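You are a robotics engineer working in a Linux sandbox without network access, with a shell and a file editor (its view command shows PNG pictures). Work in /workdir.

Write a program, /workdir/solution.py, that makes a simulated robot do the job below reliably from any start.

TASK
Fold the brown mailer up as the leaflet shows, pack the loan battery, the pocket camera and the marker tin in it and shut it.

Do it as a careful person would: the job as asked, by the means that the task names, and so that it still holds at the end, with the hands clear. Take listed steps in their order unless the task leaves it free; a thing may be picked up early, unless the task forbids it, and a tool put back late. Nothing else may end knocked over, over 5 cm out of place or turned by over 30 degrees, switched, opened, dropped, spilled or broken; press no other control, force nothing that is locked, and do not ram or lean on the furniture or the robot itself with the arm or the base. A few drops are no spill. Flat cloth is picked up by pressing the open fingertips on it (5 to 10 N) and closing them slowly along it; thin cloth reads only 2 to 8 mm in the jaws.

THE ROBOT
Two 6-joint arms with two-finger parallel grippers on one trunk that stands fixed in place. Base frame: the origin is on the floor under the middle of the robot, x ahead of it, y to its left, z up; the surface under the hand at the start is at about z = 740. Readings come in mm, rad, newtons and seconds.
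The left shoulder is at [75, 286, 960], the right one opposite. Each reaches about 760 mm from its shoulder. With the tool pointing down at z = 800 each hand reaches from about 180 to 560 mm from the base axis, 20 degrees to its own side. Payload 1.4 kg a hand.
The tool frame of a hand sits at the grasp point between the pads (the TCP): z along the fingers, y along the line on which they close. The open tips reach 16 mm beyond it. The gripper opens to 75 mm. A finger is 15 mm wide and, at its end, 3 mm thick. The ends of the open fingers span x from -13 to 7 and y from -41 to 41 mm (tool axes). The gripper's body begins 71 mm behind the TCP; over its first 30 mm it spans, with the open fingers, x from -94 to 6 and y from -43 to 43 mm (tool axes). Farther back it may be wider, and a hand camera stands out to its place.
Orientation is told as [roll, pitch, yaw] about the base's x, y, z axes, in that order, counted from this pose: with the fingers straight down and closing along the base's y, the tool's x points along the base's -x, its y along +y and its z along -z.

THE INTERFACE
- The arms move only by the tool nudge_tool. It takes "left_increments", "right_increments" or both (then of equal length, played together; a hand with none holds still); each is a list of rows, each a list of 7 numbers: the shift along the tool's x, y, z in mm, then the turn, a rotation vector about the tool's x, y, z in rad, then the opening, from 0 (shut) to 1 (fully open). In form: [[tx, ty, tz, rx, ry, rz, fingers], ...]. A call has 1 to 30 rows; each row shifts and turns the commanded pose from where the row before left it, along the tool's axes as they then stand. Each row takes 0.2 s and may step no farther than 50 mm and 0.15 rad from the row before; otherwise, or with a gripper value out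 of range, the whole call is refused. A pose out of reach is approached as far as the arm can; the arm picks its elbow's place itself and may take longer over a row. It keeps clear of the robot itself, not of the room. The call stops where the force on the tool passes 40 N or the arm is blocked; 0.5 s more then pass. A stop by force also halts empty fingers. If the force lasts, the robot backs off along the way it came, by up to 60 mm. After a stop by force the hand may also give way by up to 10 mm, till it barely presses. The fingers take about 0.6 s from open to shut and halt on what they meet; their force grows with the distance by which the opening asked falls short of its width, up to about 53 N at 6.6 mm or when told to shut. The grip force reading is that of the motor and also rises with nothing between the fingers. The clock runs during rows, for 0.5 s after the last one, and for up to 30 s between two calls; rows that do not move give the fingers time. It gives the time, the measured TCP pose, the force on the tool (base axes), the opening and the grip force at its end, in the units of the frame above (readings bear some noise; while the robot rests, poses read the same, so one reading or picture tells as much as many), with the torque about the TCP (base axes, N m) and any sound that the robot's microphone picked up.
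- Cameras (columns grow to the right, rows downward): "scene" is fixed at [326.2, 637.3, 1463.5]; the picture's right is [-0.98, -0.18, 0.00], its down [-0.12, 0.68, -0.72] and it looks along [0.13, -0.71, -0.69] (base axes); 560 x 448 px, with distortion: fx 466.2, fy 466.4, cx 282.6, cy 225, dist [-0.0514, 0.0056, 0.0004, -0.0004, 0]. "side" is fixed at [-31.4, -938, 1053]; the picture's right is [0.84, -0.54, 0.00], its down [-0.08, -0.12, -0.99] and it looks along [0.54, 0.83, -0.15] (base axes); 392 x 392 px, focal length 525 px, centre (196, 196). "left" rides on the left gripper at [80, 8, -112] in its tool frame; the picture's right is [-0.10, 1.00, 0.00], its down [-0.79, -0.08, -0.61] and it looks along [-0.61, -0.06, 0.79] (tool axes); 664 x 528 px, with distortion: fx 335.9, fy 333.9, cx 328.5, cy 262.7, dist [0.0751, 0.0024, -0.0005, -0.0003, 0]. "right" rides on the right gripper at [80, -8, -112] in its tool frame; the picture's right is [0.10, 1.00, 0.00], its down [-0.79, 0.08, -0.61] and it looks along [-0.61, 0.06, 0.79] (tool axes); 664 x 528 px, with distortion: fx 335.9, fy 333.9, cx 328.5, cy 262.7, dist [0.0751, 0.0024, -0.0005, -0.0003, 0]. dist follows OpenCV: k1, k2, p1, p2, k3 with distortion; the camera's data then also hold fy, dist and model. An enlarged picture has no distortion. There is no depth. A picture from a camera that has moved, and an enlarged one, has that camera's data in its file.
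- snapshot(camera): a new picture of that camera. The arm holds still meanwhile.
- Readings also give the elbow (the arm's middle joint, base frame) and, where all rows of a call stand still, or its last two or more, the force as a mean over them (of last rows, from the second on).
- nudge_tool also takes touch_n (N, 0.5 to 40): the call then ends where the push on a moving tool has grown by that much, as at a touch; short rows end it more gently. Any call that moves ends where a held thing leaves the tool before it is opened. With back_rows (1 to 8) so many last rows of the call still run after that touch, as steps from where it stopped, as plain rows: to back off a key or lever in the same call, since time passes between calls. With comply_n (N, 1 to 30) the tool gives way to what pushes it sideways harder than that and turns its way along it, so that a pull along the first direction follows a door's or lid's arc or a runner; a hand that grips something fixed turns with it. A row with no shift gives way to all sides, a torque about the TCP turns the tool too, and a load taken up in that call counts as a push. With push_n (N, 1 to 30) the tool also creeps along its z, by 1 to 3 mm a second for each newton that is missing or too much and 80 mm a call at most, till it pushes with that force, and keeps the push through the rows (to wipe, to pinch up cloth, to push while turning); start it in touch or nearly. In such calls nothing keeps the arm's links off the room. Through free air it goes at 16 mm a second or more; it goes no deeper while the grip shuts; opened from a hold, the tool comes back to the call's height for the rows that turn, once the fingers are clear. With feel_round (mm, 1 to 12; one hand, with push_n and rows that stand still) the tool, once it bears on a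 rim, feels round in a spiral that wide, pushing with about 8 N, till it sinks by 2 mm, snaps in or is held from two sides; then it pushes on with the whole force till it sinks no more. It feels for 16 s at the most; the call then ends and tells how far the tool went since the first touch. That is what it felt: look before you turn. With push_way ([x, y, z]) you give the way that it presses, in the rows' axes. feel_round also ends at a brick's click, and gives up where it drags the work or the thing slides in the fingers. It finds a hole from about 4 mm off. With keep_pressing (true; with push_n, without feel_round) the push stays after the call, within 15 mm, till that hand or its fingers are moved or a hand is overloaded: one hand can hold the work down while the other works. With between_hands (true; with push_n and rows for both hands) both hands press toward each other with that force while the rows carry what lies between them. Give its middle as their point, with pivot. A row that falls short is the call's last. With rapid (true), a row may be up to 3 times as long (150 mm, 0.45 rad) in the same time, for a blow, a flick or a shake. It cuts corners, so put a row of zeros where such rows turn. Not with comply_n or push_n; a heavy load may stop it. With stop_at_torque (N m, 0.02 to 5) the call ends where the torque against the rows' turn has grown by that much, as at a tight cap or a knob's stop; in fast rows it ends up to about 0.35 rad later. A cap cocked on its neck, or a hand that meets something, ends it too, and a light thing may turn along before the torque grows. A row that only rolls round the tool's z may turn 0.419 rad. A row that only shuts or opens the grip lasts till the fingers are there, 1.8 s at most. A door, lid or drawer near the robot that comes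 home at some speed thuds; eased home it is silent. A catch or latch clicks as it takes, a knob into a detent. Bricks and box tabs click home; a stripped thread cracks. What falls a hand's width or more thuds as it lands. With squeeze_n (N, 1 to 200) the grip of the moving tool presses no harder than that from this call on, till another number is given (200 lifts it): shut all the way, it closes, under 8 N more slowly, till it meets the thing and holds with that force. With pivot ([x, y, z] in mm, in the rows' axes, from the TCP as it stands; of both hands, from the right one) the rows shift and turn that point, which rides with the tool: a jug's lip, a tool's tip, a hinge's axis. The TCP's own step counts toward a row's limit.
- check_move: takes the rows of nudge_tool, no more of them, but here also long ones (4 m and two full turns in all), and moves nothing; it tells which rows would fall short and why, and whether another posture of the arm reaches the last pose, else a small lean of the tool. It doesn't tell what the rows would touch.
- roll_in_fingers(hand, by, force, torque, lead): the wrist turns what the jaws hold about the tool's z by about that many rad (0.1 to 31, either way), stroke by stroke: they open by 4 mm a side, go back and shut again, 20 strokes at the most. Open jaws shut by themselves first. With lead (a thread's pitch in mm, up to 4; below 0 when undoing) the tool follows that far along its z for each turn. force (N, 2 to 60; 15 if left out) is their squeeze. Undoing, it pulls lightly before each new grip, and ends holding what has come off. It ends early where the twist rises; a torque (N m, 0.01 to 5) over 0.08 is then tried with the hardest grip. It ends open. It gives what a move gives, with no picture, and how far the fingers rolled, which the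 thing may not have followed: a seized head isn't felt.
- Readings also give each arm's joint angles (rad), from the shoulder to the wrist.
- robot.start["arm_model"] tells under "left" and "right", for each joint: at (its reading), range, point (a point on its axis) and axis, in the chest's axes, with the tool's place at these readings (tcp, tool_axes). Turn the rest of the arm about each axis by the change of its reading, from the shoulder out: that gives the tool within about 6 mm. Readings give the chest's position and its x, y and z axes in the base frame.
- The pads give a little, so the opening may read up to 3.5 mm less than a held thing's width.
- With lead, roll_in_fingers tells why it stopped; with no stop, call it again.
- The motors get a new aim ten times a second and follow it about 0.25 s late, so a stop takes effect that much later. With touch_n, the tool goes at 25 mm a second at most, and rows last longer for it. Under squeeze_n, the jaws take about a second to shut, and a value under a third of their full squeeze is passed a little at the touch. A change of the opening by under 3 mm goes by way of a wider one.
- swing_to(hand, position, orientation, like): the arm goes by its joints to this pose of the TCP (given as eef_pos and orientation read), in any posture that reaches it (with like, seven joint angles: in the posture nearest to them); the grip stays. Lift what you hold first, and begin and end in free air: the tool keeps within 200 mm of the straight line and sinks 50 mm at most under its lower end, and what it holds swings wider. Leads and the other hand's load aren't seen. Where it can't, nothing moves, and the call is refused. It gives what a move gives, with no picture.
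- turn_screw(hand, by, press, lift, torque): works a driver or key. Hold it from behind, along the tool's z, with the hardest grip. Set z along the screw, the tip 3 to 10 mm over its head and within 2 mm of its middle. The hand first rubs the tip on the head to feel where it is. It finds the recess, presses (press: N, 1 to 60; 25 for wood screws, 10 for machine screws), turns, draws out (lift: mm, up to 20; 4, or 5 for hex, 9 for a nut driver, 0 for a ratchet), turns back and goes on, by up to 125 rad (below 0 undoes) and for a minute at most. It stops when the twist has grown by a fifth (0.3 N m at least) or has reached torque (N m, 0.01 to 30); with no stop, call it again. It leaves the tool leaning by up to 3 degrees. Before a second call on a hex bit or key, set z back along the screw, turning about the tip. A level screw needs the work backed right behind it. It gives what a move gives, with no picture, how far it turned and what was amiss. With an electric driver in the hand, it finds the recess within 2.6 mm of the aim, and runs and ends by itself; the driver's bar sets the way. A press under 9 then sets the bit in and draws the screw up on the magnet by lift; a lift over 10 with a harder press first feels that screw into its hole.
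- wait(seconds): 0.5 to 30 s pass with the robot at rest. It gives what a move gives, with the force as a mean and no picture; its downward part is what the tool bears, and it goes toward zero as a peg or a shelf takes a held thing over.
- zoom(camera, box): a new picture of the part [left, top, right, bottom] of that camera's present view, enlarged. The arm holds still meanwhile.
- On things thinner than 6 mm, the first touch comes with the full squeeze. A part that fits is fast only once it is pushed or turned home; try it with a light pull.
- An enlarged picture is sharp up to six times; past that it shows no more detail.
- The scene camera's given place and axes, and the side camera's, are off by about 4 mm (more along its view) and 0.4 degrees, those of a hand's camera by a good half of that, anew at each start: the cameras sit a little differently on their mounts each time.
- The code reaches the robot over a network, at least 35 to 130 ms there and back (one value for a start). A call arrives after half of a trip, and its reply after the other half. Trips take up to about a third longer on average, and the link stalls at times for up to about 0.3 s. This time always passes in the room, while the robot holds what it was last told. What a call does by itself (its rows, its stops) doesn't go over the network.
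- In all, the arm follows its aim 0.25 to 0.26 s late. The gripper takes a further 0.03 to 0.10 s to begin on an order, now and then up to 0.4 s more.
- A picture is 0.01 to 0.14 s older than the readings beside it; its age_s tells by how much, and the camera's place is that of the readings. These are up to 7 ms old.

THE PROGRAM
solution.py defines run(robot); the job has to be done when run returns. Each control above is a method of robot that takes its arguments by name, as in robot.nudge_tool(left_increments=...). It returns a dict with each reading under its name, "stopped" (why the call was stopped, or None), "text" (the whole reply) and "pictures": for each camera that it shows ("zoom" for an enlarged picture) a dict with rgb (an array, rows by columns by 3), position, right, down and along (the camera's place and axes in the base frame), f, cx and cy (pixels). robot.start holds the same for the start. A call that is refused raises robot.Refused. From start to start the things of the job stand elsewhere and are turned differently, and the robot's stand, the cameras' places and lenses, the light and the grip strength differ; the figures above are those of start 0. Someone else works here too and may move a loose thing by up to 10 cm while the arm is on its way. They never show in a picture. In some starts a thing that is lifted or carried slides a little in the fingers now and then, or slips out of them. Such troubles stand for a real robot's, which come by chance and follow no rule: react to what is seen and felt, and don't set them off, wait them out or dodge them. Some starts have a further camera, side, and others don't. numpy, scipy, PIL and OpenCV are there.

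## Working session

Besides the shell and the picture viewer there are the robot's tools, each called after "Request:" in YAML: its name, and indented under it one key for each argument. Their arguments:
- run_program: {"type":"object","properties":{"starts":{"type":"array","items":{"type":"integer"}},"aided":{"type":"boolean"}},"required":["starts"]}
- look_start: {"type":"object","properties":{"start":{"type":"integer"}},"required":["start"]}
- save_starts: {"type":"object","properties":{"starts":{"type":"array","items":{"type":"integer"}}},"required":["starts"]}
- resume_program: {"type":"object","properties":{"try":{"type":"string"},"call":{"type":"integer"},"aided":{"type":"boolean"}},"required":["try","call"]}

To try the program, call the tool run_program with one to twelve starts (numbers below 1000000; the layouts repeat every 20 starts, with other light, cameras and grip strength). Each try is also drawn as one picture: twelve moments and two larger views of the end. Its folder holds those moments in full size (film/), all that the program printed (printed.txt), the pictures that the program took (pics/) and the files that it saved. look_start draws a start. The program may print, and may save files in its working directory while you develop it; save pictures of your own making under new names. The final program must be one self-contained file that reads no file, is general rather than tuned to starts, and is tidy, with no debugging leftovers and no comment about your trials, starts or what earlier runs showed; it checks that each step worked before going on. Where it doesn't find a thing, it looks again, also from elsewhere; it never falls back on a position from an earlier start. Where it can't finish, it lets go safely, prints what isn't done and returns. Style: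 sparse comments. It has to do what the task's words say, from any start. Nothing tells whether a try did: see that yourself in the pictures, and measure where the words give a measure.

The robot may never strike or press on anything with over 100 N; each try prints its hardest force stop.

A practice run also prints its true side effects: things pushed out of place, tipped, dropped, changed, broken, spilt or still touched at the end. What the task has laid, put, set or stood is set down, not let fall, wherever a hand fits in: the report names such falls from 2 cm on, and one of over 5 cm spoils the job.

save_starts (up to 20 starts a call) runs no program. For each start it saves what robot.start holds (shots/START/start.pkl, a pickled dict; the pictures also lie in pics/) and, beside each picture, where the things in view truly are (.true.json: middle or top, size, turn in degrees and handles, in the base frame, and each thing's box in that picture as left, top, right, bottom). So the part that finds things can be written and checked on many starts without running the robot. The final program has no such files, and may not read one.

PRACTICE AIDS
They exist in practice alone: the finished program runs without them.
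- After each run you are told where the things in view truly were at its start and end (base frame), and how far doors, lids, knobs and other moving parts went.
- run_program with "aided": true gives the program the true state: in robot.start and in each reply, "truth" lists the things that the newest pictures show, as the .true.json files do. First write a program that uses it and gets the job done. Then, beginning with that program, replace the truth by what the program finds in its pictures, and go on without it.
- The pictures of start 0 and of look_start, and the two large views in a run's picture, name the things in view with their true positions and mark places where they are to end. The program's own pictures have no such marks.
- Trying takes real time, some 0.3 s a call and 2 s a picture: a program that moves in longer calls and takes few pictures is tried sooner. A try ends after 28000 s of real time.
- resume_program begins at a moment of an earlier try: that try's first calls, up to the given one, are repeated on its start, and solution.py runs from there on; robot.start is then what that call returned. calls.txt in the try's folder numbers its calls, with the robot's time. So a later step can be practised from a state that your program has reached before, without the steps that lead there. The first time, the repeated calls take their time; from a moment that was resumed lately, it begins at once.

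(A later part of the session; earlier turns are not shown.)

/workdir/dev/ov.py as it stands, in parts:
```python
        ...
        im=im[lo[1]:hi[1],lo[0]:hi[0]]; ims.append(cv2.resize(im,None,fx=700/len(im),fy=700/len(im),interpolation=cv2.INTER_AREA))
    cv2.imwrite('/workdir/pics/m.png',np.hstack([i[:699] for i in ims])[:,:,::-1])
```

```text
truly, at the end (base frame, mm): brown mailer middle [432.0, 32.0, 741.0], turned -90.0 degrees; loan battery middle [441.0, 86.0, 755.0], turned -1.0 degrees; brown mailer inside top [436.0, 32.0, 742.0], turned -90.0 degrees; pocket camera middle [441.0, -29.0, 756.0], turned 93.0 degrees; marker tin middle [439.0, 30.0, 754.0], turned 42.0 degrees; marker block middle [309.0, -395.0, 752.0], turned 82.0 degrees; marker block middle [364.0, -295.0, 752.0], turned 96.0 degrees; marker block middle [444.0, -295.0, 752.0], turned -174.0 degrees; marker block middle [309.0, -495.0, 752.0], turned 6.0 degrees; brown mailer left wall top middle [432.0, 126.0, 793.0], turned to 86.3 degrees (shut 90.0, open 0.0); new filter middle [364.0, 525.0, 747.0], turned -90.0 degrees; brown mailer left front ear middle [401.0, 126.0, 768.0], turned to 89.4 degrees (shut 90.0, open 0.0); marker block middle [524.0, -295.0, 752.0], turned -85.0 degrees; brown mailer left outer wall middle [432.0, 128.0, 767.0], turned to 89.5 degrees (shut 90.0, open 0.0); brown mailer left inner wall middle [432.0, 123.0, 768.0], turned to 92.9 degrees (shut 90.0, open 0.0); brown mailer left lid wing middle [432.0, 119.0, 772.0], turned to 92.1 degrees (shut 90.0, open 0.0)
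truly, parts that move: brown mailer back wall turns from 90 (shut) to 0 (open) degrees: -0 at the start, -0.5 to 92.1 on the way, 91.4 at the end; brown mailer lid turns from 90 (shut) to 0 (open) degrees: -0 at the start, -18.7 to 91 on the way, 91 at the end; brown mailer right back ear turns from 90 (shut) to 0 (open) degrees: 0 at the start, -13.2 to 144.2 on the way, 89.5 at the end; brown mailer right lid wing turns from 90 (shut) to 0 (open) degrees: 0 at the start, -1.4 to 172 on the way, 93.2 at the end; brown mailer right outer wall turns from 90 (shut) to 0 (open) degrees: -0 at the start, -0.1 to 90.5 on the way, 89.5 at the end; brown mailer left back ear turns from 90 (shut) to 0 (open) degrees: 0 at the start, -13.2 to 142.2 on the way, 89.5 at the end; brown mailer tuck flap turns from 90 (shut) to 0 (open) degrees: -0 at the start, -0.3 to 108.4 on the way, 88.4 at the end; brown mailer right wall top turns from 90 (shut) to 0 (open) degrees: -0 at the start, -0.1 to 100.1 on the way, 87.8 at the end
While trying to move the camera: the arm does not get there
While trying to pack the camera: the arm does not get there
The mailer is folded, packed and shut.

start 117: the program ran to its end; ended at 1055 s after 516 calls; force stops 1, the hardest at 40 N; side effects: none; picture: runs/078_start117/film.png
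truly, at the start (base frame, mm): brown mailer middle [471.0, -28.0, 741.0], turned -103.0 degrees; loan battery middle [604.0, 276.0, 753.0], turned -76.0 degrees; brown mailer inside top [474.0, -29.0, 742.0], turned -103.0 degrees; pocket camera middle [726.0, -272.0, 754.0], turned 40.0 degrees; marker tin middle [595.0, -231.0, 752.0], turned -56.0 degrees; marker block middle [409.0, -545.0, 752.0], turned 82.0 degrees; brown mailer left front ear middle [423.0, 101.0, 741.0], turned to -0.0 degrees (shut 90.0, open 0.0); marker block middle [409.0, -645.0, 752.0], turned 6.0 degrees; brown mailer front wall middle [396.0, -11.0, 741.0], turned to 0.0 degrees (shut 90.0, open 0.0); marker block middle [464.0, -445.0, 752.0], turned 96.0 degrees; brown mailer left outer wall middle [498.0, 91.0, 741.0], turned to -0.0 degrees (shut 90.0, open 0.0); brown mailer left wall top middle [504.0, 118.0, 741.0], turned to -0.0 degrees (shut 90.0, open 0.0); brown mailer left inner wall middle [510.0, 145.0, 741.0], turned to 0.0 degrees (shut 90.0, open 0.0); marker block middle [409.0, -745.0, 752.0], turned -6.0 degrees; marker block middle [544.0, -445.0, 752.0], turned -174.0 degrees; brown mailer right front ear middle [371.0, -124.0, 741.0], turned to -0.0 degrees (shut 90.0, open 0.0)
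truly, at the end (base frame, mm): brown mailer middle [420.0, -6.0, 741.0], turned -89.0 degrees; loan battery middle [427.0, 40.0, 755.0], turned 1.0 degrees; brown mailer inside top [424.0, -6.0, 742.0], turned -89.0 degrees; pocket camera middle [808.0, -310.0, 754.0], turned 38.0 degrees; marker tin middle [494.0, -279.0, 752.0], turned -53.0 degrees; new filter middle [464.0, 375.0, 747.0], turned -90.0 degrees; marker block middle [464.0, -445.0, 752.0], turned 96.0 degrees; brown mailer right lid wing middle [475.0, -112.0, 844.0], turned to -1.6 degrees (shut 90.0, open 0.0); brown mailer left lid wing middle [470.0, 101.0, 844.0], turned to 0.7 degrees (shut 90.0, open 0.0); brown mailer right wall top middle [422.0, -100.0, 793.0], turned to 90.5 degrees (shut 90.0, open 0.0); marker block middle [409.0, -545.0, 752.0], turned 82.0 degrees; brown mailer right front ear middle [392.0, -101.0, 767.0], turned to 89.4 degrees (shut 90.0, open 0.0); brown mailer left wall top middle [418.0, 87.0, 793.0], turned to 92.5 degrees (shut 90.0, open 0.0); brown mailer left front ear middle [388.0, 87.0, 767.0], turned to 89.4 degrees (shut 90.0, open 0.0); brown mailer right outer wall middle [423.0, -102.0, 767.0], turned to 89.4 degrees (shut 90.0, open 0.0); brown mailer right inner wall middle [422.0, -97.0, 768.0], turned to 88.7 degrees (shut 90.0, open 0.0)
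truly, parts that move: brown mailer left front ear turns from 90 (shut) to 0 (open) degrees: -0 at the start, -12.6 to 144.7 on the way, 89.4 at the end; brown mailer front wall turns from 90 (shut) to 0 (open) degrees: 0 at the start, 0 to 147 on the way, 86.5 at the end; brown mailer left outer wall turns from 90 (shut) to 0 (open) degrees: -0 at the start, -2.4 to 90.5 on the way, 89.4 at the end; brown mailer left wall top turns from 90 (shut) to 0 (open) degrees: -0 at the start, -0.1 to 100.6 on the way, 92.5 at the end; brown mailer left inner wall turns from 90 (shut) to 0 (open) degrees: 0 at the start, -3.6 to 108 on the way, 86.7 at the end; brown mailer right front ear turns from 90 (shut) to 0 (open) degrees: -0 at the start, -12.6 to 150.6 on the way, 89.4 at the end; brown mailer right inner wall turns from 90 (shut) to 0 (open) degrees: 0 at the start, -0.1 to 109.3 on the way, 88.7 at the end; brown mailer right wall top turns from 90 (shut) to 0 (open) degrees: -0 at the start, -0.1 to 100.5 on the way, 90.5 at the end
While trying to start the front and back creases: stopped in row 4 (left hand): the force on the tool passed its limit at 40 N (the readings are from after the stop); the commanded pose is now the measured one
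While trying to straighten the wing: the fingers missed the card
While trying to pack the camera: it has moved
Stopped: the camera was not found. Not done: pack the battery, the camera and the tin; fold the wings; shut the lid.

start 118: the program ran to its end; ended at 988 s after 444 calls; force stops 1, the hardest at 40 N; side effects: none; picture: runs/078_start118/film.png
truly, at the start (base frame, mm): brown mailer middle [419.0, 41.0, 741.0], turned -118.0 degrees; loan battery middle [584.0, 137.0, 753.0], turned -79.0 degrees; brown mailer inside top [423.0, 39.0, 742.0], turned -118.0 degrees; pocket camera middle [566.0, -274.0, 754.0], turned -150.0 degrees; marker tin middle [361.0, -289.0, 752.0], turned -14.0 degrees; lens hood middle [444.0, 485.0, 864.0], turned -90.0 degrees; cracked filter middle [444.0, 485.0, 861.0], turned -90.0 degrees; imager lens middle [444.0, 485.0, 832.0], turned -90.0 degrees; lamp ring middle [444.0, 485.0, 803.0], turned -90.0 degrees; marker block middle [359.0, -595.0, 752.0], turned 82.0 degrees; marker block middle [414.0, -495.0, 752.0], turned 96.0 degrees; new filter middle [414.0, 325.0, 747.0], turned -90.0 degrees; marker block middle [359.0, -695.0, 752.0], turned 6.0 degrees; marker block middle [494.0, -495.0, 752.0], turned -174.0 degrees; scrap tray middle [434.0, 660.0, 753.0], turned -90.0 degrees; brown mailer left front ear middle [407.0, 178.0, 741.0], turned to -0.0 degrees (shut 90.0, open 0.0)
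truly, at the end (base frame, mm): brown mailer middle [417.0, -10.0, 741.0], turned -89.0 degrees; loan battery middle [624.0, 150.0, 753.0], turned -15.0 degrees; brown mailer inside top [421.0, -10.0, 742.0], turned -89.0 degrees; pocket camera middle [516.0, -355.0, 754.0], turned -97.0 degrees; marker tin middle [455.0, -285.0, 752.0], turned 18.0 degrees; lens hood middle [444.0, 485.0, 864.0], turned -90.0 degrees; new filter middle [414.0, 325.0, 747.0], turned -90.0 degrees; imager lens middle [444.0, 485.0, 832.0], turned -90.0 degrees; lamp ring middle [444.0, 485.0, 803.0], turned -90.0 degrees; brown mailer right inner wall middle [418.0, -149.0, 784.0], turned to 51.5 degrees (shut 90.0, open 0.0); brown mailer right wall top middle [418.0, -157.0, 758.0], turned to 41.1 degrees (shut 90.0, open 0.0); marker block middle [414.0, -495.0, 752.0], turned 96.0 degrees; brown mailer right lid wing middle [471.0, -116.0, 844.0], turned to -1.5 degrees (shut 90.0, open 0.0); brown mailer right front ear middle [389.0, -105.0, 765.0], turned to 86.3 degrees (shut 90.0, open 0.0); brown mailer right outer wall middle [418.0, -130.0, 748.0], turned to 16.6 degrees (shut 90.0, open 0.0); brown mailer left lid wing middle [468.0, 98.0, 844.0], turned to 0.4 degrees (shut 90.0, open 0.0)
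truly, parts that move: brown mailer left front ear turns from 90 (shut) to 0 (open) degrees: -0 at the start, -21 to 144.6 on the way, 89.5 at the end; brown mailer right inner wall turns from 90 (shut) to 0 (open) degrees: 0 at the start, 0 to 108.7 on the way, 51.5 at the end; brown mailer right wall top turns from 90 (shut) to 0 (open) degrees: -0 at the start, -0.1 to 99.9 on the way, 41.1 at the end; brown mailer left inner wall turns from 90 (shut) to 0 (open) degrees: 0 at the start, -1.1 to 108.5 on the way, 84.3 at the end; brown mailer left wall top turns from 90 (shut) to 0 (open) degrees: 0 at the start, -0.1 to 99 on the way, 94.9 at the end; brown mailer left outer wall turns from 90 (shut) to 0 (open) degrees: -0 at the start, -0.3 to 90.5 on the way, 89.5 at the end; brown mailer front wall turns from 90 (shut) to 0 (open) degrees: 0 at the start, 0 to 149.8 on the way, 91.5 at the end; brown mailer left back ear turns from 90 (shut) to 0 (open) degrees: 0 at the start, -15.2 to 152.5 on the way, 89.5 at the end
While trying to straighten the wing: the fingers missed the card
While trying to lock the right side wall: stopped in row 3 (right hand): the force on the tool passed its limit at 40 N (the readings are from after the stop); the commanded pose is now the measured one
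Stopped: could not lock the right side wall. Not done: fold and lock the side walls; pack the battery, the camera and the tin; fold the wings; shut the lid.

start 119: the program ran to its end; ended at 924 s after 475 calls; force stops 0; side effects: kit camera was dropped, not set down; pocket camera was let fall 6 cm into its place; picture: runs/078_start119/film.png
truly, at the start (base frame, mm): brown mailer middle [437.0, -93.0, 741.0], turned -104.0 degrees; loan battery middle [486.0, 183.0, 753.0], turned 45.0 degrees; brown mailer inside top [441.0, -93.0, 742.0], turned -104.0 degrees; pocket camera middle [585.0, -303.0, 754.0], turned 32.0 degrees; marker tin middle [399.0, -323.0, 752.0], turned 24.0 degrees; brown mailer right front ear middle [336.0, -187.0, 741.0], turned to -0.0 degrees (shut 90.0, open 0.0); brown mailer right wall top middle [401.0, -238.0, 741.0], turned to 0.0 degrees (shut 90.0, open 0.0); brown mailer right outer wall middle [408.0, -211.0, 741.0], turned to -0.0 degrees (shut 90.0, open 0.0); brown mailer right inner wall middle [395.0, -265.0, 741.0], turned to 0.0 degrees (shut 90.0, open 0.0); brown mailer left front ear middle [391.0, 38.0, 741.0], turned to -0.0 degrees (shut 90.0, open 0.0); brown mailer front wall middle [363.0, -74.0, 741.0], turned to 0.0 degrees (shut 90.0, open 0.0); brown mailer right back ear middle [483.0, -223.0, 741.0], turned to 0.0 degrees (shut 90.0, open 0.0); brown mailer left outer wall middle [466.0, 26.0, 741.0], turned to -0.0 degrees (shut 90.0, open 0.0); brown mailer left wall top middle [473.0, 53.0, 741.0], turned to -0.0 degrees (shut 90.0, open 0.0); brown mailer left inner wall middle [480.0, 80.0, 741.0], turned to -0.0 degrees (shut 90.0, open 0.0); brown mailer back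 wall middle [512.0, -111.0, 741.0], turned to -0.0 degrees (shut 90.0, open 0.0)
truly, at the end (base frame, mm): brown mailer middle [425.0, -9.0, 741.0], turned -93.0 degrees; loan battery middle [428.0, 40.0, 755.0], turned -3.0 degrees; brown mailer inside top [429.0, -9.0, 742.0], turned -93.0 degrees; pocket camera middle [503.0, -320.0, 754.0], turned 42.0 degrees; marker tin middle [438.0, -290.0, 752.0], turned 40.0 degrees; brown mailer right lid wing middle [478.0, -118.0, 844.0], turned to -2.2 degrees (shut 90.0, open 0.0); new filter middle [514.0, 325.0, 747.0], turned -90.0 degrees; brown mailer right wall top middle [421.0, -103.0, 793.0], turned to 87.5 degrees (shut 90.0, open 0.0); brown mailer right front ear middle [391.0, -101.0, 766.0], turned to 89.4 degrees (shut 90.0, open 0.0); imager lens middle [544.0, 485.0, 832.0], turned -90.0 degrees; brown mailer right outer wall middle [421.0, -105.0, 767.0], turned to 89.4 degrees (shut 90.0, open 0.0); brown mailer right inner wall middle [421.0, -100.0, 768.0], turned to 91.7 degrees (shut 90.0, open 0.0); brown mailer left wall top middle [429.0, 85.0, 793.0], turned to 90.7 degrees (shut 90.0, open 0.0); brown mailer left lid wing middle [487.0, 95.0, 844.0], turned to -0.6 degrees (shut 90.0, open 0.0); brown mailer left front ear middle [399.0, 86.0, 766.0], turned to 89.4 degrees (shut 90.0, open 0.0); lamp ring middle [544.0, 485.0, 803.0], turned -90.0 degrees
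truly, parts that move: brown mailer right front ear turns from 90 (shut) to 0 (open) degrees: -0 at the start, -14.9 to 147.5 on the way, 89.4 at the end; brown mailer right wall top turns from 90 (shut) to 0 (open) degrees: 0 at the start, -0.1 to 97.3 on the way, 87.5 at the end; brown mailer right outer wall turns from 90 (shut) to 0 (open) degrees: -0 at the start, -3.9 to 90.5 on the way, 89.4 at the end; brown mailer right inner wall turns from 90 (shut) to 0 (open) degrees: 0 at the start, 0 to 108 on the way, 91.7 at the end; brown mailer left front ear turns from 90 (shut) to 0 (open) degrees: -0 at the start, -14.9 to 144.9 on the way, 89.4 at the end; brown mailer front wall turns from 90 (shut) to 0 (open) degrees: 0 at the start, 0 to 148.2 on the way, 87.1 at the end; brown mailer right back ear turns from 90 (shut) to 0 (open) degrees: 0 at the start, -13.9 to 144.2 on the way, 89.4 at the end; brown mailer left outer wall turns from 90 (shut) to 0 (open) degrees: -0 at the start, -0.1 to 90.5 on the way, 89.4 at the end
While trying to move the battery: it has moved
While trying to pack the battery: it is not in the fingers
While trying to pack the camera: it is not in the fingers
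While trying to pack the camera: there is no way to move it aside
While trying to pack the camera: there is no way to move it aside
While trying to pack the camera: there is no way to move it aside
While trying to pack the camera: there is no way to move it aside
Stopped: could not pack the camera. Not done: pack the battery, the camera and the tin; fold the wings; shut the lid.

start 100: the program ran to its end; ended at 855 s after 422 calls; force stops 1, the hardest at 40 N; side effects: none; picture: runs/078_start100/film.png
truly, at the start (base frame, mm): brown mailer middle [390.0, -20.0, 741.0], turned -114.0 degrees; loan battery middle [453.0, 262.0, 753.0], turned 76.0 degrees; brown mailer inside top [393.0, -22.0, 742.0], turned -114.0 degrees; pocket camera middle [675.0, -287.0, 754.0], turned 141.0 degrees; marker tin middle [509.0, -238.0, 752.0], turned -87.0 degrees; brown mailer right back ear middle [412.0, -156.0, 741.0], turned to 0.0 degrees (shut 90.0, open 0.0); brown mailer right wall top middle [329.0, -158.0, 741.0], turned to -0.0 degrees (shut 90.0, open 0.0); brown mailer right inner wall middle [318.0, -183.0, 741.0], turned to 0.0 degrees (shut 90.0, open 0.0); brown mailer right outer wall middle [341.0, -132.0, 741.0], turned to -0.0 degrees (shut 90.0, open 0.0); brown mailer right lid wing middle [488.0, -180.0, 741.0], turned to 0.0 degrees (shut 90.0, open 0.0); brown mailer right front ear middle [274.0, -96.0, 741.0], turned to -0.0 degrees (shut 90.0, open 0.0); brown mailer front wall middle [319.0, 11.0, 741.0], turned to 0.0 degrees (shut 90.0, open 0.0); brown mailer back wall middle [460.0, -51.0, 741.0], turned to -0.0 degrees (shut 90.0, open 0.0); brown mailer left front ear middle [367.0, 116.0, 741.0],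 turned to -0.0 degrees (shut 90.0, open 0.0); brown mailer lid middle [530.0, -82.0, 741.0], turned to -0.0 degrees (shut 90.0, open 0.0); marker block middle [414.0, -395.0, 752.0], turned 96.0 degrees
truly, at the end (base frame, mm): brown mailer middle [397.0, 20.0, 741.0], turned -95.0 degrees; loan battery middle [477.0, 308.0, 753.0], turned 61.0 degrees; brown mailer inside top [401.0, 20.0, 742.0], turned -95.0 degrees; pocket camera middle [675.0, -287.0, 754.0], turned 141.0 degrees; marker tin middle [506.0, -263.0, 752.0], turned -84.0 degrees; marker block middle [414.0, -395.0, 752.0], turned 96.0 degrees; brown mailer right inner wall middle [384.0, -118.0, 795.0], turned to 29.5 degrees (shut 90.0, open 0.0); marker block middle [359.0, -495.0, 752.0], turned 82.0 degrees; brown mailer right wall top middle [384.0, -122.0, 768.0], turned to 43.6 degrees (shut 90.0, open 0.0); brown mailer left inner wall middle [413.0, 198.0, 742.0], turned to -0.0 degrees (shut 90.0, open 0.0); brown mailer right lid wing middle [441.0, -91.0, 844.0], turned to 0.1 degrees (shut 90.0, open 0.0); marker block middle [494.0, -395.0, 752.0], turned -174.0 degrees; brown mailer left wall top middle [411.0, 170.0, 741.0], turned to 0.6 degrees (shut 90.0, open 0.0); brown mailer left lid wing middle [461.0, 121.0, 844.0], turned to -1.7 degrees (shut 90.0, open 0.0); brown mailer left front ear middle [376.0, 118.0, 766.0], turned to 86.2 degrees (shut 90.0, open 0.0); brown mailer right outer wall middle [386.0, -98.0, 753.0], turned to 27.8 degrees (shut 90.0, open 0.0)
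truly, parts that move: brown mailer right back ear turns from 90 (shut) to 0 (open) degrees: 0 at the start, -14.7 to 145.5 on the way, 86 at the end; brown mailer right wall top turns from 90 (shut) to 0 (open) degrees: -0 at the start, -0.2 to 100.7 on the way, 43.6 at the end; brown mailer right inner wall turns from 90 (shut) to 0 (open) degrees: 0 at the start, -4.4 to 61.2 on the way, 29.5 at the end; brown mailer right outer wall turns from 90 (shut) to 0 (open) degrees: -0 at the start, -0.7 to 90.5 on the way, 27.8 at the end; brown mailer right lid wing turns from 90 (shut) to 0 (open) degrees: 0 at the start, -1.4 to 14.9 on the way, 0.1 at the end; brown mailer right front ear turns from 90 (shut) to 0 (open) degrees: -0 at the start, -13.5 to 150.3 on the way, 89 at the end; brown mailer front wall turns from 90 (shut) to 0 (open) degrees: 0 at the start, 0 to 147.4 on the way, 88.3 at the end; brown mailer back wall turns from 90 (shut) to 0 (open) degrees: -0 at the start, -0.6 to 92.1 on the way, 85 at the end
While trying to straighten the wing: the fingers missed the card
While trying to lock the right side wall: stopped in row 1 (left hand): the force on the tool passed its limit at 40 N (the readings are from after the stop); the commanded pose is now the measured one
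While trying to raise the first side wall: the fingers missed the card
While trying to raise the first side wall: the fingers missed the card
While trying to raise the first side wall: the fingers missed the card
Stopped: could not raise the first side wall. Not done: fold and lock the side walls; pack the battery, the camera and the tin; fold the wings; shut the lid.

start 105: the program ran to its end; ended at 317 s after 186 calls; force stops 0; side effects: none; picture: runs/078_start105/film.png
truly, at the start (base frame, mm): brown mailer middle [405.0, 183.0, 741.0], turned 145.0 degrees; loan battery middle [399.0, 390.0, 753.0], turned -133.0 degrees; brown mailer inside top [403.0, 180.0, 742.0], turned 145.0 degrees; pocket camera middle [551.0, -106.0, 754.0], turned -3.0 degrees; marker tin middle [467.0, -110.0, 752.0], turned 22.0 degrees; marker block middle [359.0, -395.0, 752.0], turned 82.0 degrees; brown mailer right outer wall middle [306.0, 253.0, 741.0], turned to -0.0 degrees (shut 90.0, open 0.0); brown mailer right wall top middle [282.0, 270.0, 741.0], turned to -0.0 degrees (shut 90.0, open 0.0); brown mailer right back ear middle [268.0, 188.0, 741.0], turned to 0.0 degrees (shut 90.0, open 0.0); marker block middle [359.0, -495.0, 752.0], turned 6.0 degrees; brown mailer right inner wall middle [260.0, 286.0, 741.0], turned to -0.0 degrees (shut 90.0, open 0.0); brown mailer right front ear middle [354.0, 311.0, 741.0], turned to -0.0 degrees (shut 90.0, open 0.0); brown mailer back wall middle [361.0, 120.0, 741.0], turned to -0.0 degrees (shut 90.0, open 0.0); brown mailer front wall middle [449.0, 246.0, 741.0], turned to 0.0 degrees (shut 90.0, open 0.0); marker block middle [414.0, -295.0, 752.0], turned 96.0 degrees; brown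 mailer right lid wing middle [229.0, 118.0, 741.0], turned to 0.0 degrees (shut 90.0, open 0.0)
truly, at the end (base frame, mm): brown mailer middle [362.0, 94.0, 741.0], turned -128.0 degrees; loan battery middle [489.0, 400.0, 753.0], turned -167.0 degrees; brown mailer inside top [365.0, 91.0, 742.0], turned -128.0 degrees; pocket camera middle [604.0, -139.0, 754.0], turned -74.0 degrees; marker tin middle [319.0, -78.0, 752.0], turned -94.0 degrees; marker block middle [359.0, -395.0, 752.0], turned 82.0 degrees; marker block middle [414.0, -295.0, 752.0], turned 96.0 degrees; brown mailer left front ear middle [372.0, 231.0, 741.0], turned to 0.1 degrees (shut 90.0, open 0.0); marker block middle [359.0, -495.0, 752.0], turned 6.0 degrees; marker block middle [494.0, -295.0, 752.0], turned -174.0 degrees; brown mailer front wall middle [301.0, 140.0, 741.0], turned to 0.1 degrees (shut 90.0, open 0.0); brown mailer left wall top middle [453.0, 213.0, 741.0], turned to -0.0 degrees (shut 90.0, open 0.0); brown mailer left outer wall middle [436.0, 190.0, 741.0], turned to 0.0 degrees (shut 90.0, open 0.0); brown mailer left inner wall middle [470.0, 235.0, 741.0], turned to 0.0 degrees (shut 90.0, open 0.0); new filter middle [414.0, 525.0, 747.0], turned -90.0 degrees; marker block middle [359.0, -595.0, 752.0], turned -6.0 degrees
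truly, parts that move: brown mailer right outer wall turns from 90 (shut) to 0 (open) degrees: -0 at the start, -0.1 to -0 on the way, -0 at the end; brown mailer right wall top turns from 90 (shut) to 0 (open) degrees: -0 at the start, -0.1 to -0 on the way, -0 at the end; brown mailer right back ear turns from 90 (shut) to 0 (open) degrees: 0 at the start, 0 to 0.1 on the way, -0 at the end; brown mailer right inner wall turns from 90 (shut) to 0 (open) degrees: -0 at the start, -0 to 0.1 on the way, 0.1 at the end; brown mailer right front ear turns from 90 (shut) to 0 (open) degrees: -0 at the start, -0 to 0.2 on the way, 0.2 at the end; brown mailer back wall turns from 90 (shut) to 0 (open) degrees: -0 at the start, -0.1 to -0 on the way, -0 at the end; brown mailer front wall turns from 90 (shut) to 0 (open) degrees: 0 at the start, 0 to 0.1 on the way, 0.1 at the end; brown mailer right lid wing turns from 90 (shut) to 0 (open) degrees: 0 at the start, -0.2 to 0.2 on the way, 0 at the end
While trying to move the tin: the arm does not get there
Stopped: could not make room for folding. Not done: lay the blank out; raise the back wall; make room at the sides; raise the front wall and fold the ears in; fold and lock the side walls; pack the battery, the camera and the tin; fold the wings; shut the lid.

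start 109: the program ran to its end; ended at 1161 s after 561 calls; force stops 1, the hardest at 40 N; side effects: none; picture: runs/078_start109/film.png
truly, at the start (base frame, mm): brown mailer middle [383.0, 95.0, 741.0], turned 139.0 degrees; loan battery middle [444.0, 313.0, 753.0], turned -28.0 degrees; brown mailer inside top [381.0, 92.0, 742.0], turned 139.0 degrees; pocket camera middle [434.0, -210.0, 754.0], turned -111.0 degrees; marker tin middle [659.0, -183.0, 752.0], turned 75.0 degrees; marker block middle [309.0, -495.0, 752.0], turned 82.0 degrees; brown mailer right front ear middle [346.0, 228.0, 741.0], turned to -0.0 degrees (shut 90.0, open 0.0); marker block middle [309.0, -595.0, 752.0], turned 6.0 degrees; marker block middle [364.0, -395.0, 752.0], turned 96.0 degrees; brown mailer right outer wall middle [291.0, 176.0, 741.0], turned to -0.0 degrees (shut 90.0, open 0.0); brown mailer front wall middle [434.0, 153.0, 741.0], turned to 0.0 degrees (shut 90.0, open 0.0); brown mailer right wall top middle [270.0, 194.0, 741.0], turned to -0.0 degrees (shut 90.0, open 0.0); brown mailer right inner wall middle [249.0, 212.0, 741.0], turned to 0.0 degrees (shut 90.0, open 0.0); marker block middle [444.0, -395.0, 752.0], turned -174.0 degrees; brown mailer right back ear middle [247.0, 115.0, 741.0], turned to 0.0 degrees (shut 90.0, open 0.0); marker block middle [309.0, -695.0, 752.0], turned -6.0 degrees
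truly, at the end (base frame, mm): brown mailer middle [425.0, 14.0, 741.0], turned -90.0 degrees; loan battery middle [429.0, 73.0, 755.0], turned -4.0 degrees; brown mailer inside top [429.0, 14.0, 742.0], turned -90.0 degrees; pocket camera middle [428.0, -45.0, 756.0], turned -86.0 degrees; marker block middle [364.0, -395.0, 752.0], turned 96.0 degrees; new filter middle [364.0, 425.0, 747.0], turned -90.0 degrees; marker block middle [309.0, -495.0, 752.0], turned 82.0 degrees; marker block middle [444.0, -395.0, 752.0], turned -174.0 degrees; lens hood middle [394.0, 585.0, 864.0], turned -90.0 degrees; cracked filter middle [394.0, 585.0, 861.0], turned -90.0 degrees; imager lens middle [394.0, 585.0, 832.0], turned -90.0 degrees; brown mailer left wall top middle [426.0, 108.0, 793.0], turned to 92.2 degrees (shut 90.0, open 0.0); brown mailer left front ear middle [394.0, 108.0, 767.0], turned to 89.4 degrees (shut 90.0, open 0.0); lamp ring middle [394.0, 585.0, 803.0], turned -90.0 degrees; marker block middle [524.0, -395.0, 752.0], turned -85.0 degrees; brown mailer left outer wall middle [426.0, 110.0, 767.0], turned to 89.5 degrees (shut 90.0, open 0.0)
truly, parts that move: brown mailer right front ear turns from 90 (shut) to 0 (open) degrees: -0 at the start, -14.7 to 148.9 on the way, 89.4 at the end; brown mailer right outer wall turns from 90 (shut) to 0 (open) degrees: -0 at the start, -0.3 to 90.5 on the way, 89.5 at the end; brown mailer front wall turns from 90 (shut) to 0 (open) degrees: 0 at the start, 0 to 148 on the way, 84.2 at the end; brown mailer right wall top turns from 90 (shut) to 0 (open) degrees: -0 at the start, -0.1 to 100.8 on the way, 88.8 at the end; brown mailer right inner wall turns from 90 (shut) to 0 (open) degrees: 0 at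 the start, -0.1 to 105.6 on the way, 90.4 at the end; brown mailer right back ear turns from 90 (shut) to 0 (open) degrees: 0 at the start, -12.5 to 147.3 on the way, 89.5 at the end; brown mailer back wall turns from 90 (shut) to 0 (open) degrees: -0 at the start, -0.5 to 92.1 on the way, 91.2 at the end; brown mailer left front ear turns from 90 (shut) to 0 (open) degrees: -0 at the start, -14.7 to 147.3 on the way, 89.4 at the end
While trying to move the battery: it is not in the fingers
While trying to lock the right side wall: stopped in row 2 (left hand): the force on the tool passed its limit at 40 N (the readings are from after the stop); the commanded pose is now the measured one
The mailer is folded, packed and shut.
```

```bash
cd /workdir/runs; ls 078_start106 078_start106/pics | head -70; head -c 1500 078_start106/calls.txt; echo; tail -22 078_start106/calls.txt | cut -c1-250
```

```text
078_start106:
calls.txt
film
film.png
pics
printed.txt
solution.py

078_start106/pics:
000_left.json
000_left.png
000_right.json
000_right.png
000_scene.json
000_scene.png
000_side.json
000_side.png
002_scene.json
002_scene.png
004_left.json
004_left.png
008_right.json
008_right.png
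012_left.json
012_left.png
014_left.json
014_left.png
018_left.json
018_left.png
020_left.json
020_left.png
023_left.json
023_left.png
025_left.json
025_left.png
029_right.json
029_right.png
032_right.json
032_right.png
034_right.json
034_right.png
037_right.json
037_right.png
039_right.json
039_right.png
042_right.json
042_right.png
044_zoom.json
044_zoom.png
045_scene.json
045_scene.png
047_left.json
047_left.png
050_left.json
050_left.png
054_right.json
054_right.png
057_right.json
057_right.png
063_left.json
063_left.png
065_left.json
065_left.png
068_right.json
068_right.png
074_right.json
074_right.png
077_right.json
077_right.png
079_right.json
1 2.2 s nudge_tool
2 2.2 s snapshot
3 4.0 s nudge_tool
4 4.1 s snapshot
5 5.7 s nudge_tool
6 7.4 s nudge_tool
7 7.5 s snapshot
8 9.1 s nudge_tool
9 13.1 s nudge_tool
10 13.1 s snapshot
11 15.9 s nudge_tool
12 15.9 s snapshot
13 18.4 s nudge_tool
14 19.8 s wait
15 19.8 s snapshot
16 23.0 s nudge_tool
17 23.0 s snapshot
18 24.6 s nudge_tool
19 24.6 s snapshot
20 27.8 s nudge_tool
21 27.9 s snapshot
22 31.9 s nudge_tool
23 34.4 s nudge_tool
24 34.5 s snapshot
25 37.3 s nudge_tool
26 37.3 s snapshot
27 39.7 s nudge_tool
28 39.7 s snapshot
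29 42.9 s nudge_tool
30 42.9 s snapshot
31 44.7 s nudge_tool
32 44.8 s snapshot
33 47.9 s nudge_tool
34 48.0 s snapshot
35 50.4 s nudge_tool
36 50.9 s zoom
37 51.0 s snapshot
38 52.3 s nudge_tool
39 52.4 s snapshot
40 53.7 s nudge_tool
41 55.9 s nudge_tool
42 55.9 s snapshot
43 57.9 s nudge_tool
44 59.3 s nudge_tool
45 59.3 s snapshot
46 60.5 s nudge_tool
47 62.7 s nudge_tool
48 62.7 s snapshot
49 64.7 s nudge_tool
50 66.7 s nudge_tool
51 71.6 s nudge_tool
52 71.6 s snapshot
53 75.2 s nudge_tool
54 75.3 s snapshot
55 79.6 s nudge_tool
56 79.7 s snapshot
57 82.1 s nudge_tool
58 84.2 s nudge_tool
59 88.4 s nudge_tool
60 91.9 s nudge_tool
61 91.9 s snapshot
62 95.6 s nudge_tool
63 95.6 s snapshot
64 99.6 s nudge_tool
65 99.7 s snapshot
66 102.0 s nudge_tool
67 104.4 s nudge_tool
68 107.4 s nudge_tool
69 111.0 s nudge_tool
70 111.1 s snapshot
71 114.7 s nudge_tool
72 114.8 s snapshot
73 118.7 s nudge_tool
74 118.8 s snapshot
75 121.2 s nudge_tool
76
68 107.4 s nudge_tool
69 111.0 s nudge_tool
70 111.1 s snapshot
71 114.7 s nudge_tool
72 114.8 s snapshot
73 118.7 s nudge_tool
74 118.8 s snapshot
75 121.2 s nudge_tool
76 123.4 s nudge_tool
77 126.4 s nudge_tool
78 129.8 s nudge_tool
79 129.9 s snapshot
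80 133.5 s nudge_tool
81 133.6 s snapshot
82 137.6 s nudge_tool
83 137.6 s snapshot
84 140.0 s nudge_tool
85 142.1 s nudge_tool
86 145.1 s nudge_tool
87 147.3 s nudge_tool
88 149.4 s nudge_tool
89 150.4 s nudge_tool
```

View /workdir/runs/078_start106/film.png

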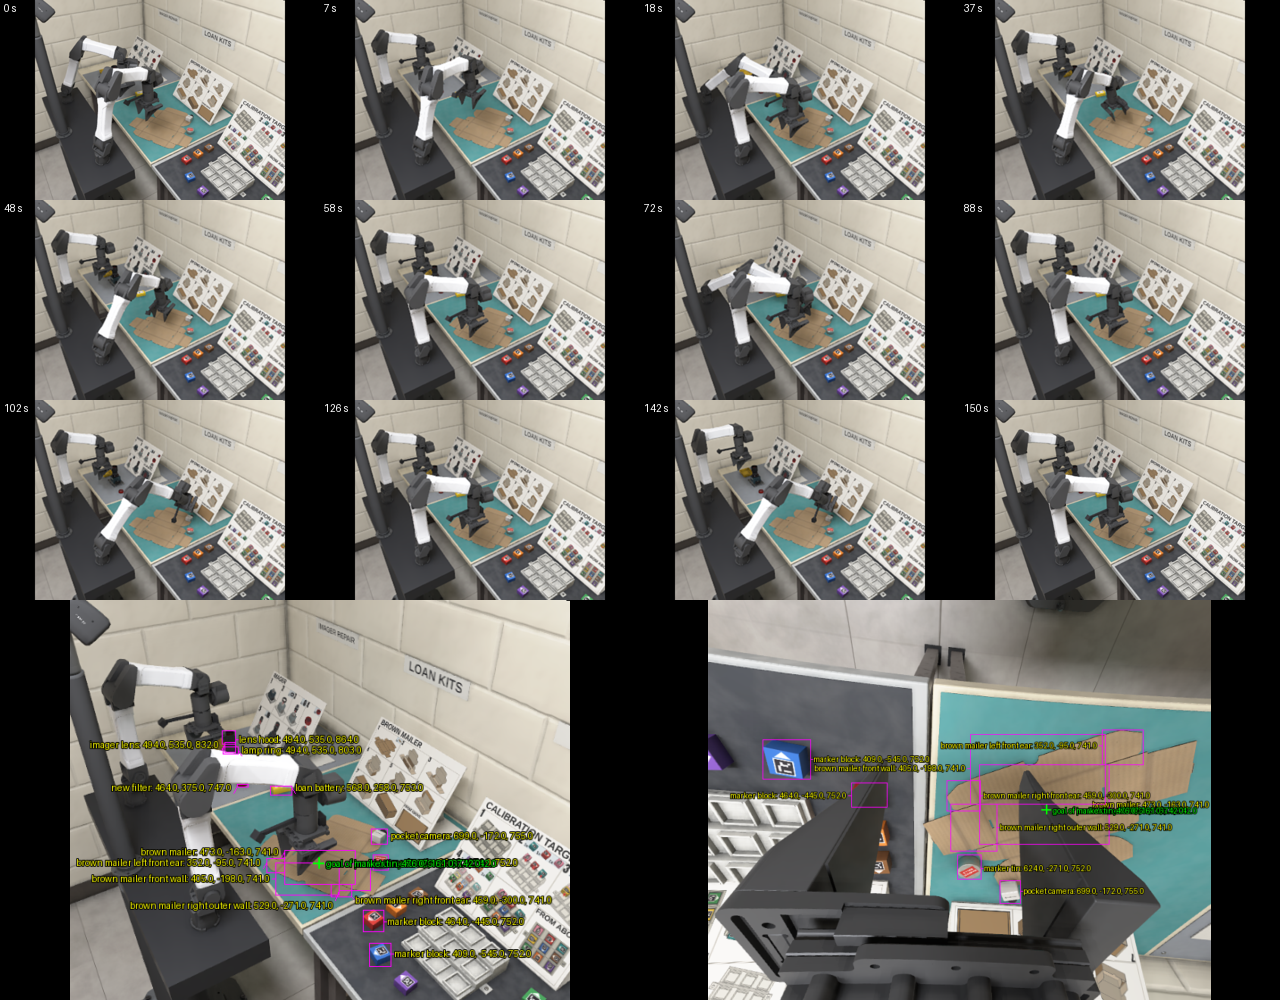

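```bash
cd /workdir/runs; grep -c "" 074_*/notes.txt | tr '\n' ' '; echo; grep -h "While\|SHORT" 074_*/notes.txt | cut -c1-110 | sed 's/^ *SHORT [0-9]*/SHORT/' | sort | uniq -c | sort -rn | head -20; echo; grep -h "While" 067_*/notes.txt | cut -c1-110 | sort | uniq -c | sort -rn | head; ls 078_start106/pics/*.png | tail -14 | xargs -n1 basename | tr '\n' ' '; cat 078_start106/pics/079_right.json; diff <(sed -n '/^import copy/,/^import pickle/p' 074_start40/solution.py | grep -v "^ *\(show\|note\|anchor\)(") <(sed -n '/^import copy/,$p' 078_start106/solution.py) | head -5;  diff <(sed -n '1,/^import pickle/p' 074_start40/solution.py | grep -v "^ *\(show\|note\|anchor\)(") 078_start106/solution.py | grep -c .
```

```text
074_start40/notes.txt:210 074_start41/notes.txt:209 074_start43/notes.txt:214 074_start44/notes.txt:222 074_start45/notes.txt:314 074_start47/notes.txt:213 074_start48/notes.txt:249 074_start49/notes.txt:227 074_start50/notes.txt:250 074_start54/notes.txt:214 074_start56/notes.txt:238 074_start75/notes.txt:198 
      5 While trying to straighten the wing: the fingers missed the card
      5 While trying to pack the camera: there is no way to move it aside
      2 While trying to pack the battery: it is not in the fingers
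      2 While trying to move the battery: it is not in the fingers
      1 While trying to pack the tin: it is not in the fingers
      1 While trying to pack the tin: it has moved
      1 While trying to move the tin: it has moved
      1 While trying to move the camera: it is not in the fingers
      1 While trying to fold the tuck flap: the fingers missed the card

      6 While trying to straighten the wing: the fingers missed the card
      4 While trying to start the front and back creases: the fingers missed the card
      4 While trying to pack the battery: there is no way to move it aside
      3 While trying to tuck the flap in: the lid does not follow the fingers
      3 While trying to pack the battery: it is not in the fingers
      3 While trying to fold the tuck flap: the arm does not get there
      2 While trying to tuck the flap in: the arm does not get there
      2 While trying to move the camera: it has moved
      1 While trying to raise the first side wall: the fingers missed the card
      1 While trying to pack the tin: it has moved
054_right.png 057_right.png 063_left.png 065_left.png 068_right.png 074_right.png 077_right.png 079_right.png 086_right.png 088_right.png 091_right.png 097_right.png 100_right.png 102_right.png {"position": [563.9, -230.7, 821.7], "right": [-0.3845, 0.9225, -0.0341], "down": [0.0394, 0.0533, 0.9978], "along": [0.9223, 0.3823, -0.0569], "f": 335.9, "cx": 328.5, "cy": 262.7, "fy": 333.9, "dist": [0.0751, 0.0024, -0.0005, -0.0003, 0], "model": "radial", "age_s": 0.031}0a1,2382
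> import copy
> import itertools
> import re
> 
208
```

```bash
cd /workdir/dev; cat > m2.py <<'EOF'
import sys,glob,cv2,numpy as np
# m2.py cols width start:picindex ...
cols,W=int(sys.argv[1]),int(sys.argv[2]); ims=[]
for a in sys.argv[3:]:
    s,k=a.split(':'); r,s=s.split('s') if 's' in s else ('78',s)
    d=f'/workdir/runs/{int(r):03d}_start{s}'
    fs=sorted(glob.glob(d+'/pics/*.png'))
    if k[0]=='f': fs=sorted(glob.glob(d+'/film/*')); k=k[1:]
    if '..' in k:
        a,b=k.split('..'); sel=fs[int(a):int(b) if b else None]
    else: sel=[fs[int(k)]]
    for f in sel:
        im=cv2.imread(f); w=W//cols; im=cv2.resize(im,(w,int(w*.8)),interpolation=cv2.INTER_AREA)
        cv2.putText(im,s+' '+f.split('/')[-1][:-4]+f' #{fs.index(f)}',(3,14),0,.45,(0,255,255),1); ims.append(im)
while len(ims)%cols: ims.append(0*ims[0])
cv2.imwrite('/workdir/pics/m.png',np.vstack([np.hstack(ims[i:i+cols]) for i in range(0,len(ims),cols)]))
EOF
python3 m2.py 3 1500 106:-6..
```

```text
(no output)
```

View /workdir/pics/m.png

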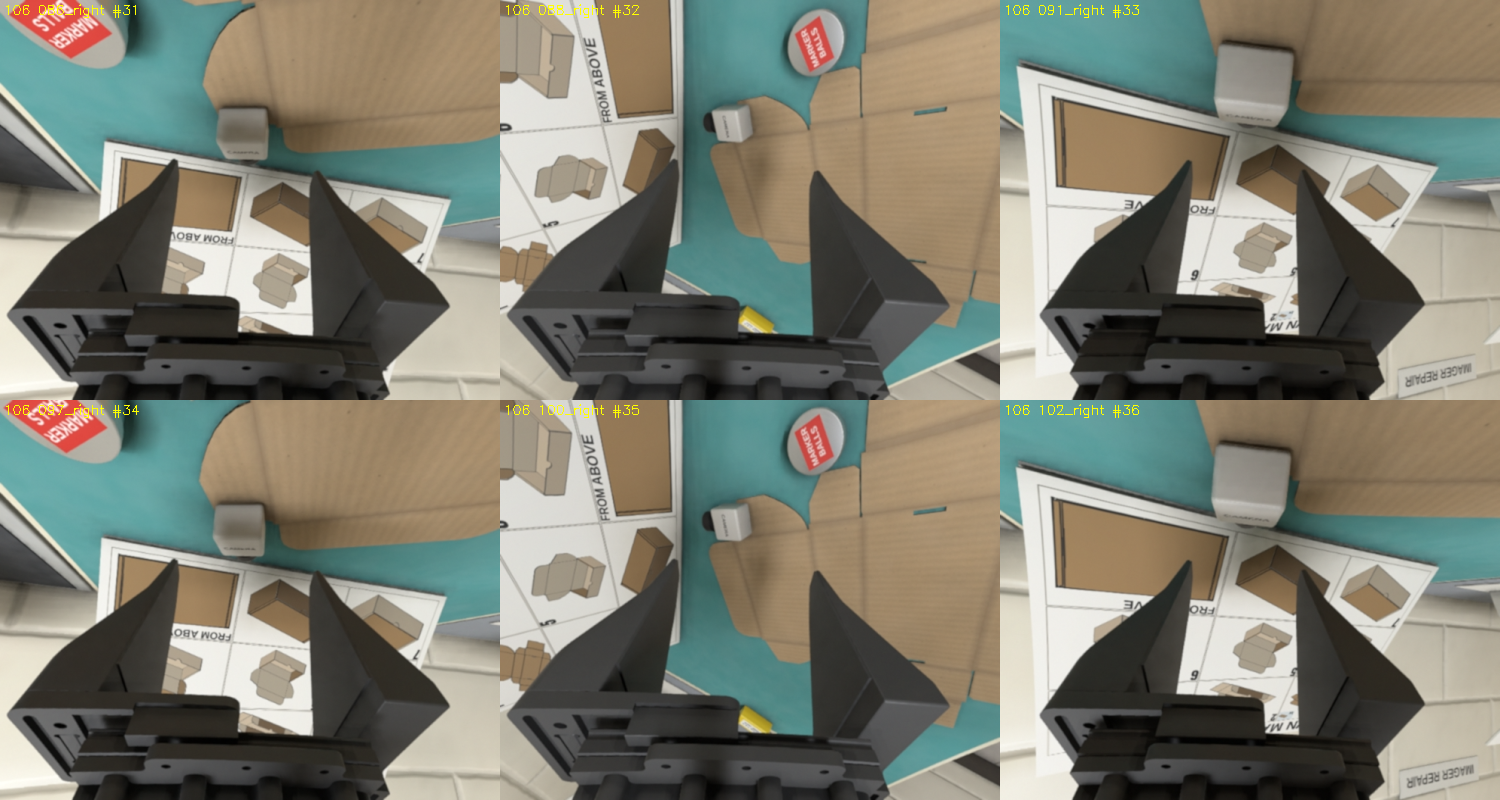

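```bash
cd /workdir/runs; diff <(sed -n '1,/^import pickle/p' 074_start40/solution.py | grep -v "^ *\(show\|note\|anchor\)(") 078_start106/solution.py | grep "^[<>]" | cut -c1-150 | head -60; cd ../dev; python3 m2.py 4 1600 105:-12..
```

```text
> """Folds the mailer, packs the battery, the camera and the tin in it, and shuts it.
> 
> The arms are calibrated on the flat blank. A model of the card's panels is fitted to the pictures after each fold,
> and a fold that has not taken is made again.
> """
> import copy
<     def on_plane(self, uv, z):
<         K = np.array([[self.focal[0], 0, self.centre[0]], [0, self.focal[1], self.centre[1]], [0, 0, 1]])
<         xy = cv2.undistortPoints(np.array(uv, float).reshape(-1, 1, 2), K, self.dist)[:, 0]
<         rays = np.column_stack([xy, np.ones(len(xy))]) @ self.place[:3, :3].T
<         return self.place[:3, 3] + rays * ((z - self.place[2, 3]) / rays[:, 2:])
< 
<     contact = TIP
<         give = push @ jacobian(self.hand, q, self.contact) / 1000 / STIFFNESS
>         give = push @ jacobian(self.hand, q, TIP) / 1000 / STIFFNESS
<     def force(self, hand):
<         return np.array(self.reply[hand + '_contact_force'], float)
< 
<             normal, slope, sizes = np.eye(len(x)), x.copy(), []
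>             normal, slope = np.eye(len(x)), x.copy()
<                 sizes.append(np.sqrt(r @ weight @ r / 6))
<                 weight /= 1 + (sizes[-1] / 3) ** 2 if turn > 1 else 1
>                 if turn > 1:
>                     weight /= 1 + r @ weight @ r / 54
<     """Fits the place and the creases named in spreads to the edges; returns them with the standard errors."""
>     """Fits the place and the creases named in spreads to the edges; returns the place and the angles."""
<     return place, angles, dict(zip(('x', 'y', 'yaw', *spreads), np.sqrt(np.diag(np.linalg.inv(normal)))))
>     return place, angles
<     place, angles, _ = refine(views, place, angles, {}, (30, 20, 12, 8, 5), sure)
>     place, angles = refine(views, place, angles, {}, (30, 20, 12, 8, 5), sure)
<     place, angles, _ = refine(views, place, angles, loose, (8, 5, 3, 2.4))
>     place, angles = refine(views, place, angles, loose, (8, 5, 3, 2.4))
<         confirmed, refuted = support(views, *fit[:2])
>         confirmed, refuted = support(views, *fit)
<     place, angles, errors = max(fits, key=lambda fit: fit[0])[1]
<     return place, {name: angles[name] for name in NAMES[1:]}, errors
>     place, angles = max(fits, key=lambda fit: fit[0])[1]
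>     return place, {name: angles[name] for name in NAMES[1:]}
<     def inspect(self, ranges={}):
>     def inspect(self, ranges=()):
<         self.place, self.angles, _ = track(views, self.place, self.angles, ranges, self.locked)
>         self.place, self.angles = track(views, self.place, self.angles, ranges, self.locked)
< DRAG_SPOTS = [vec(s * u, v, CARD) for s in (1, -1) for u, v in ((178, 0), (122, 0), (60, -77), (115, -72), (115, 75), (105, 165), (50, 222))]
> DRAG_SPOTS = [vec(s * u, v, CARD) for s in (1, -1)
>               for u, v in ((178, 0), (122, 0), (60, -77), (115, -72), (115, 75), (105, 165), (50, 222))]
< 
< def room(bench, s, T, width, ignore=None):
> def room(bench, s, T, width, ignore):
<     others = [apply(place, footprint(bench.shapes[name]) + z * UP) for name, place in bench.things.items() if name != ignore for z in (12, bench.sha
>     others = [apply(place, footprint(bench.shapes[name]) + z * UP)
>               for name, place in bench.things.items() if name != ignore for z in (12, bench.shapes[name][3])]
<     height, *stops = max(((clear, T), (clear, beside(bench, s), T), (clear + 70, T), (clear + 70, beside(bench, s), T), (clear + 150, T)), key=rank)
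<     if height > clear or len(stops) > 1:
>     side = beside(bench, s)
>     height, *stops = max(((clear, T), (clear, side, T), (clear + 70, T), (clear + 70, side, T), (clear + 150, T)), key=rank)
<                     rank = min(spare, 1) - 0.1 * aside - abs(lean - 28) / 100 - across / 200 - 0.5 * (name == 'camera' and turn % 180 > 0)
>                     rank = min(spare, 1) - 0.1 * aside - abs(lean - 28) / 100 - across / 200
>                     rank -= 0.5 * (name == 'camera' and turn % 180 > 0)
< def look_at(bench, spot, distance):
<     """A picture of a spot by the hand that is nearer to it; None if it cannot get there."""
```

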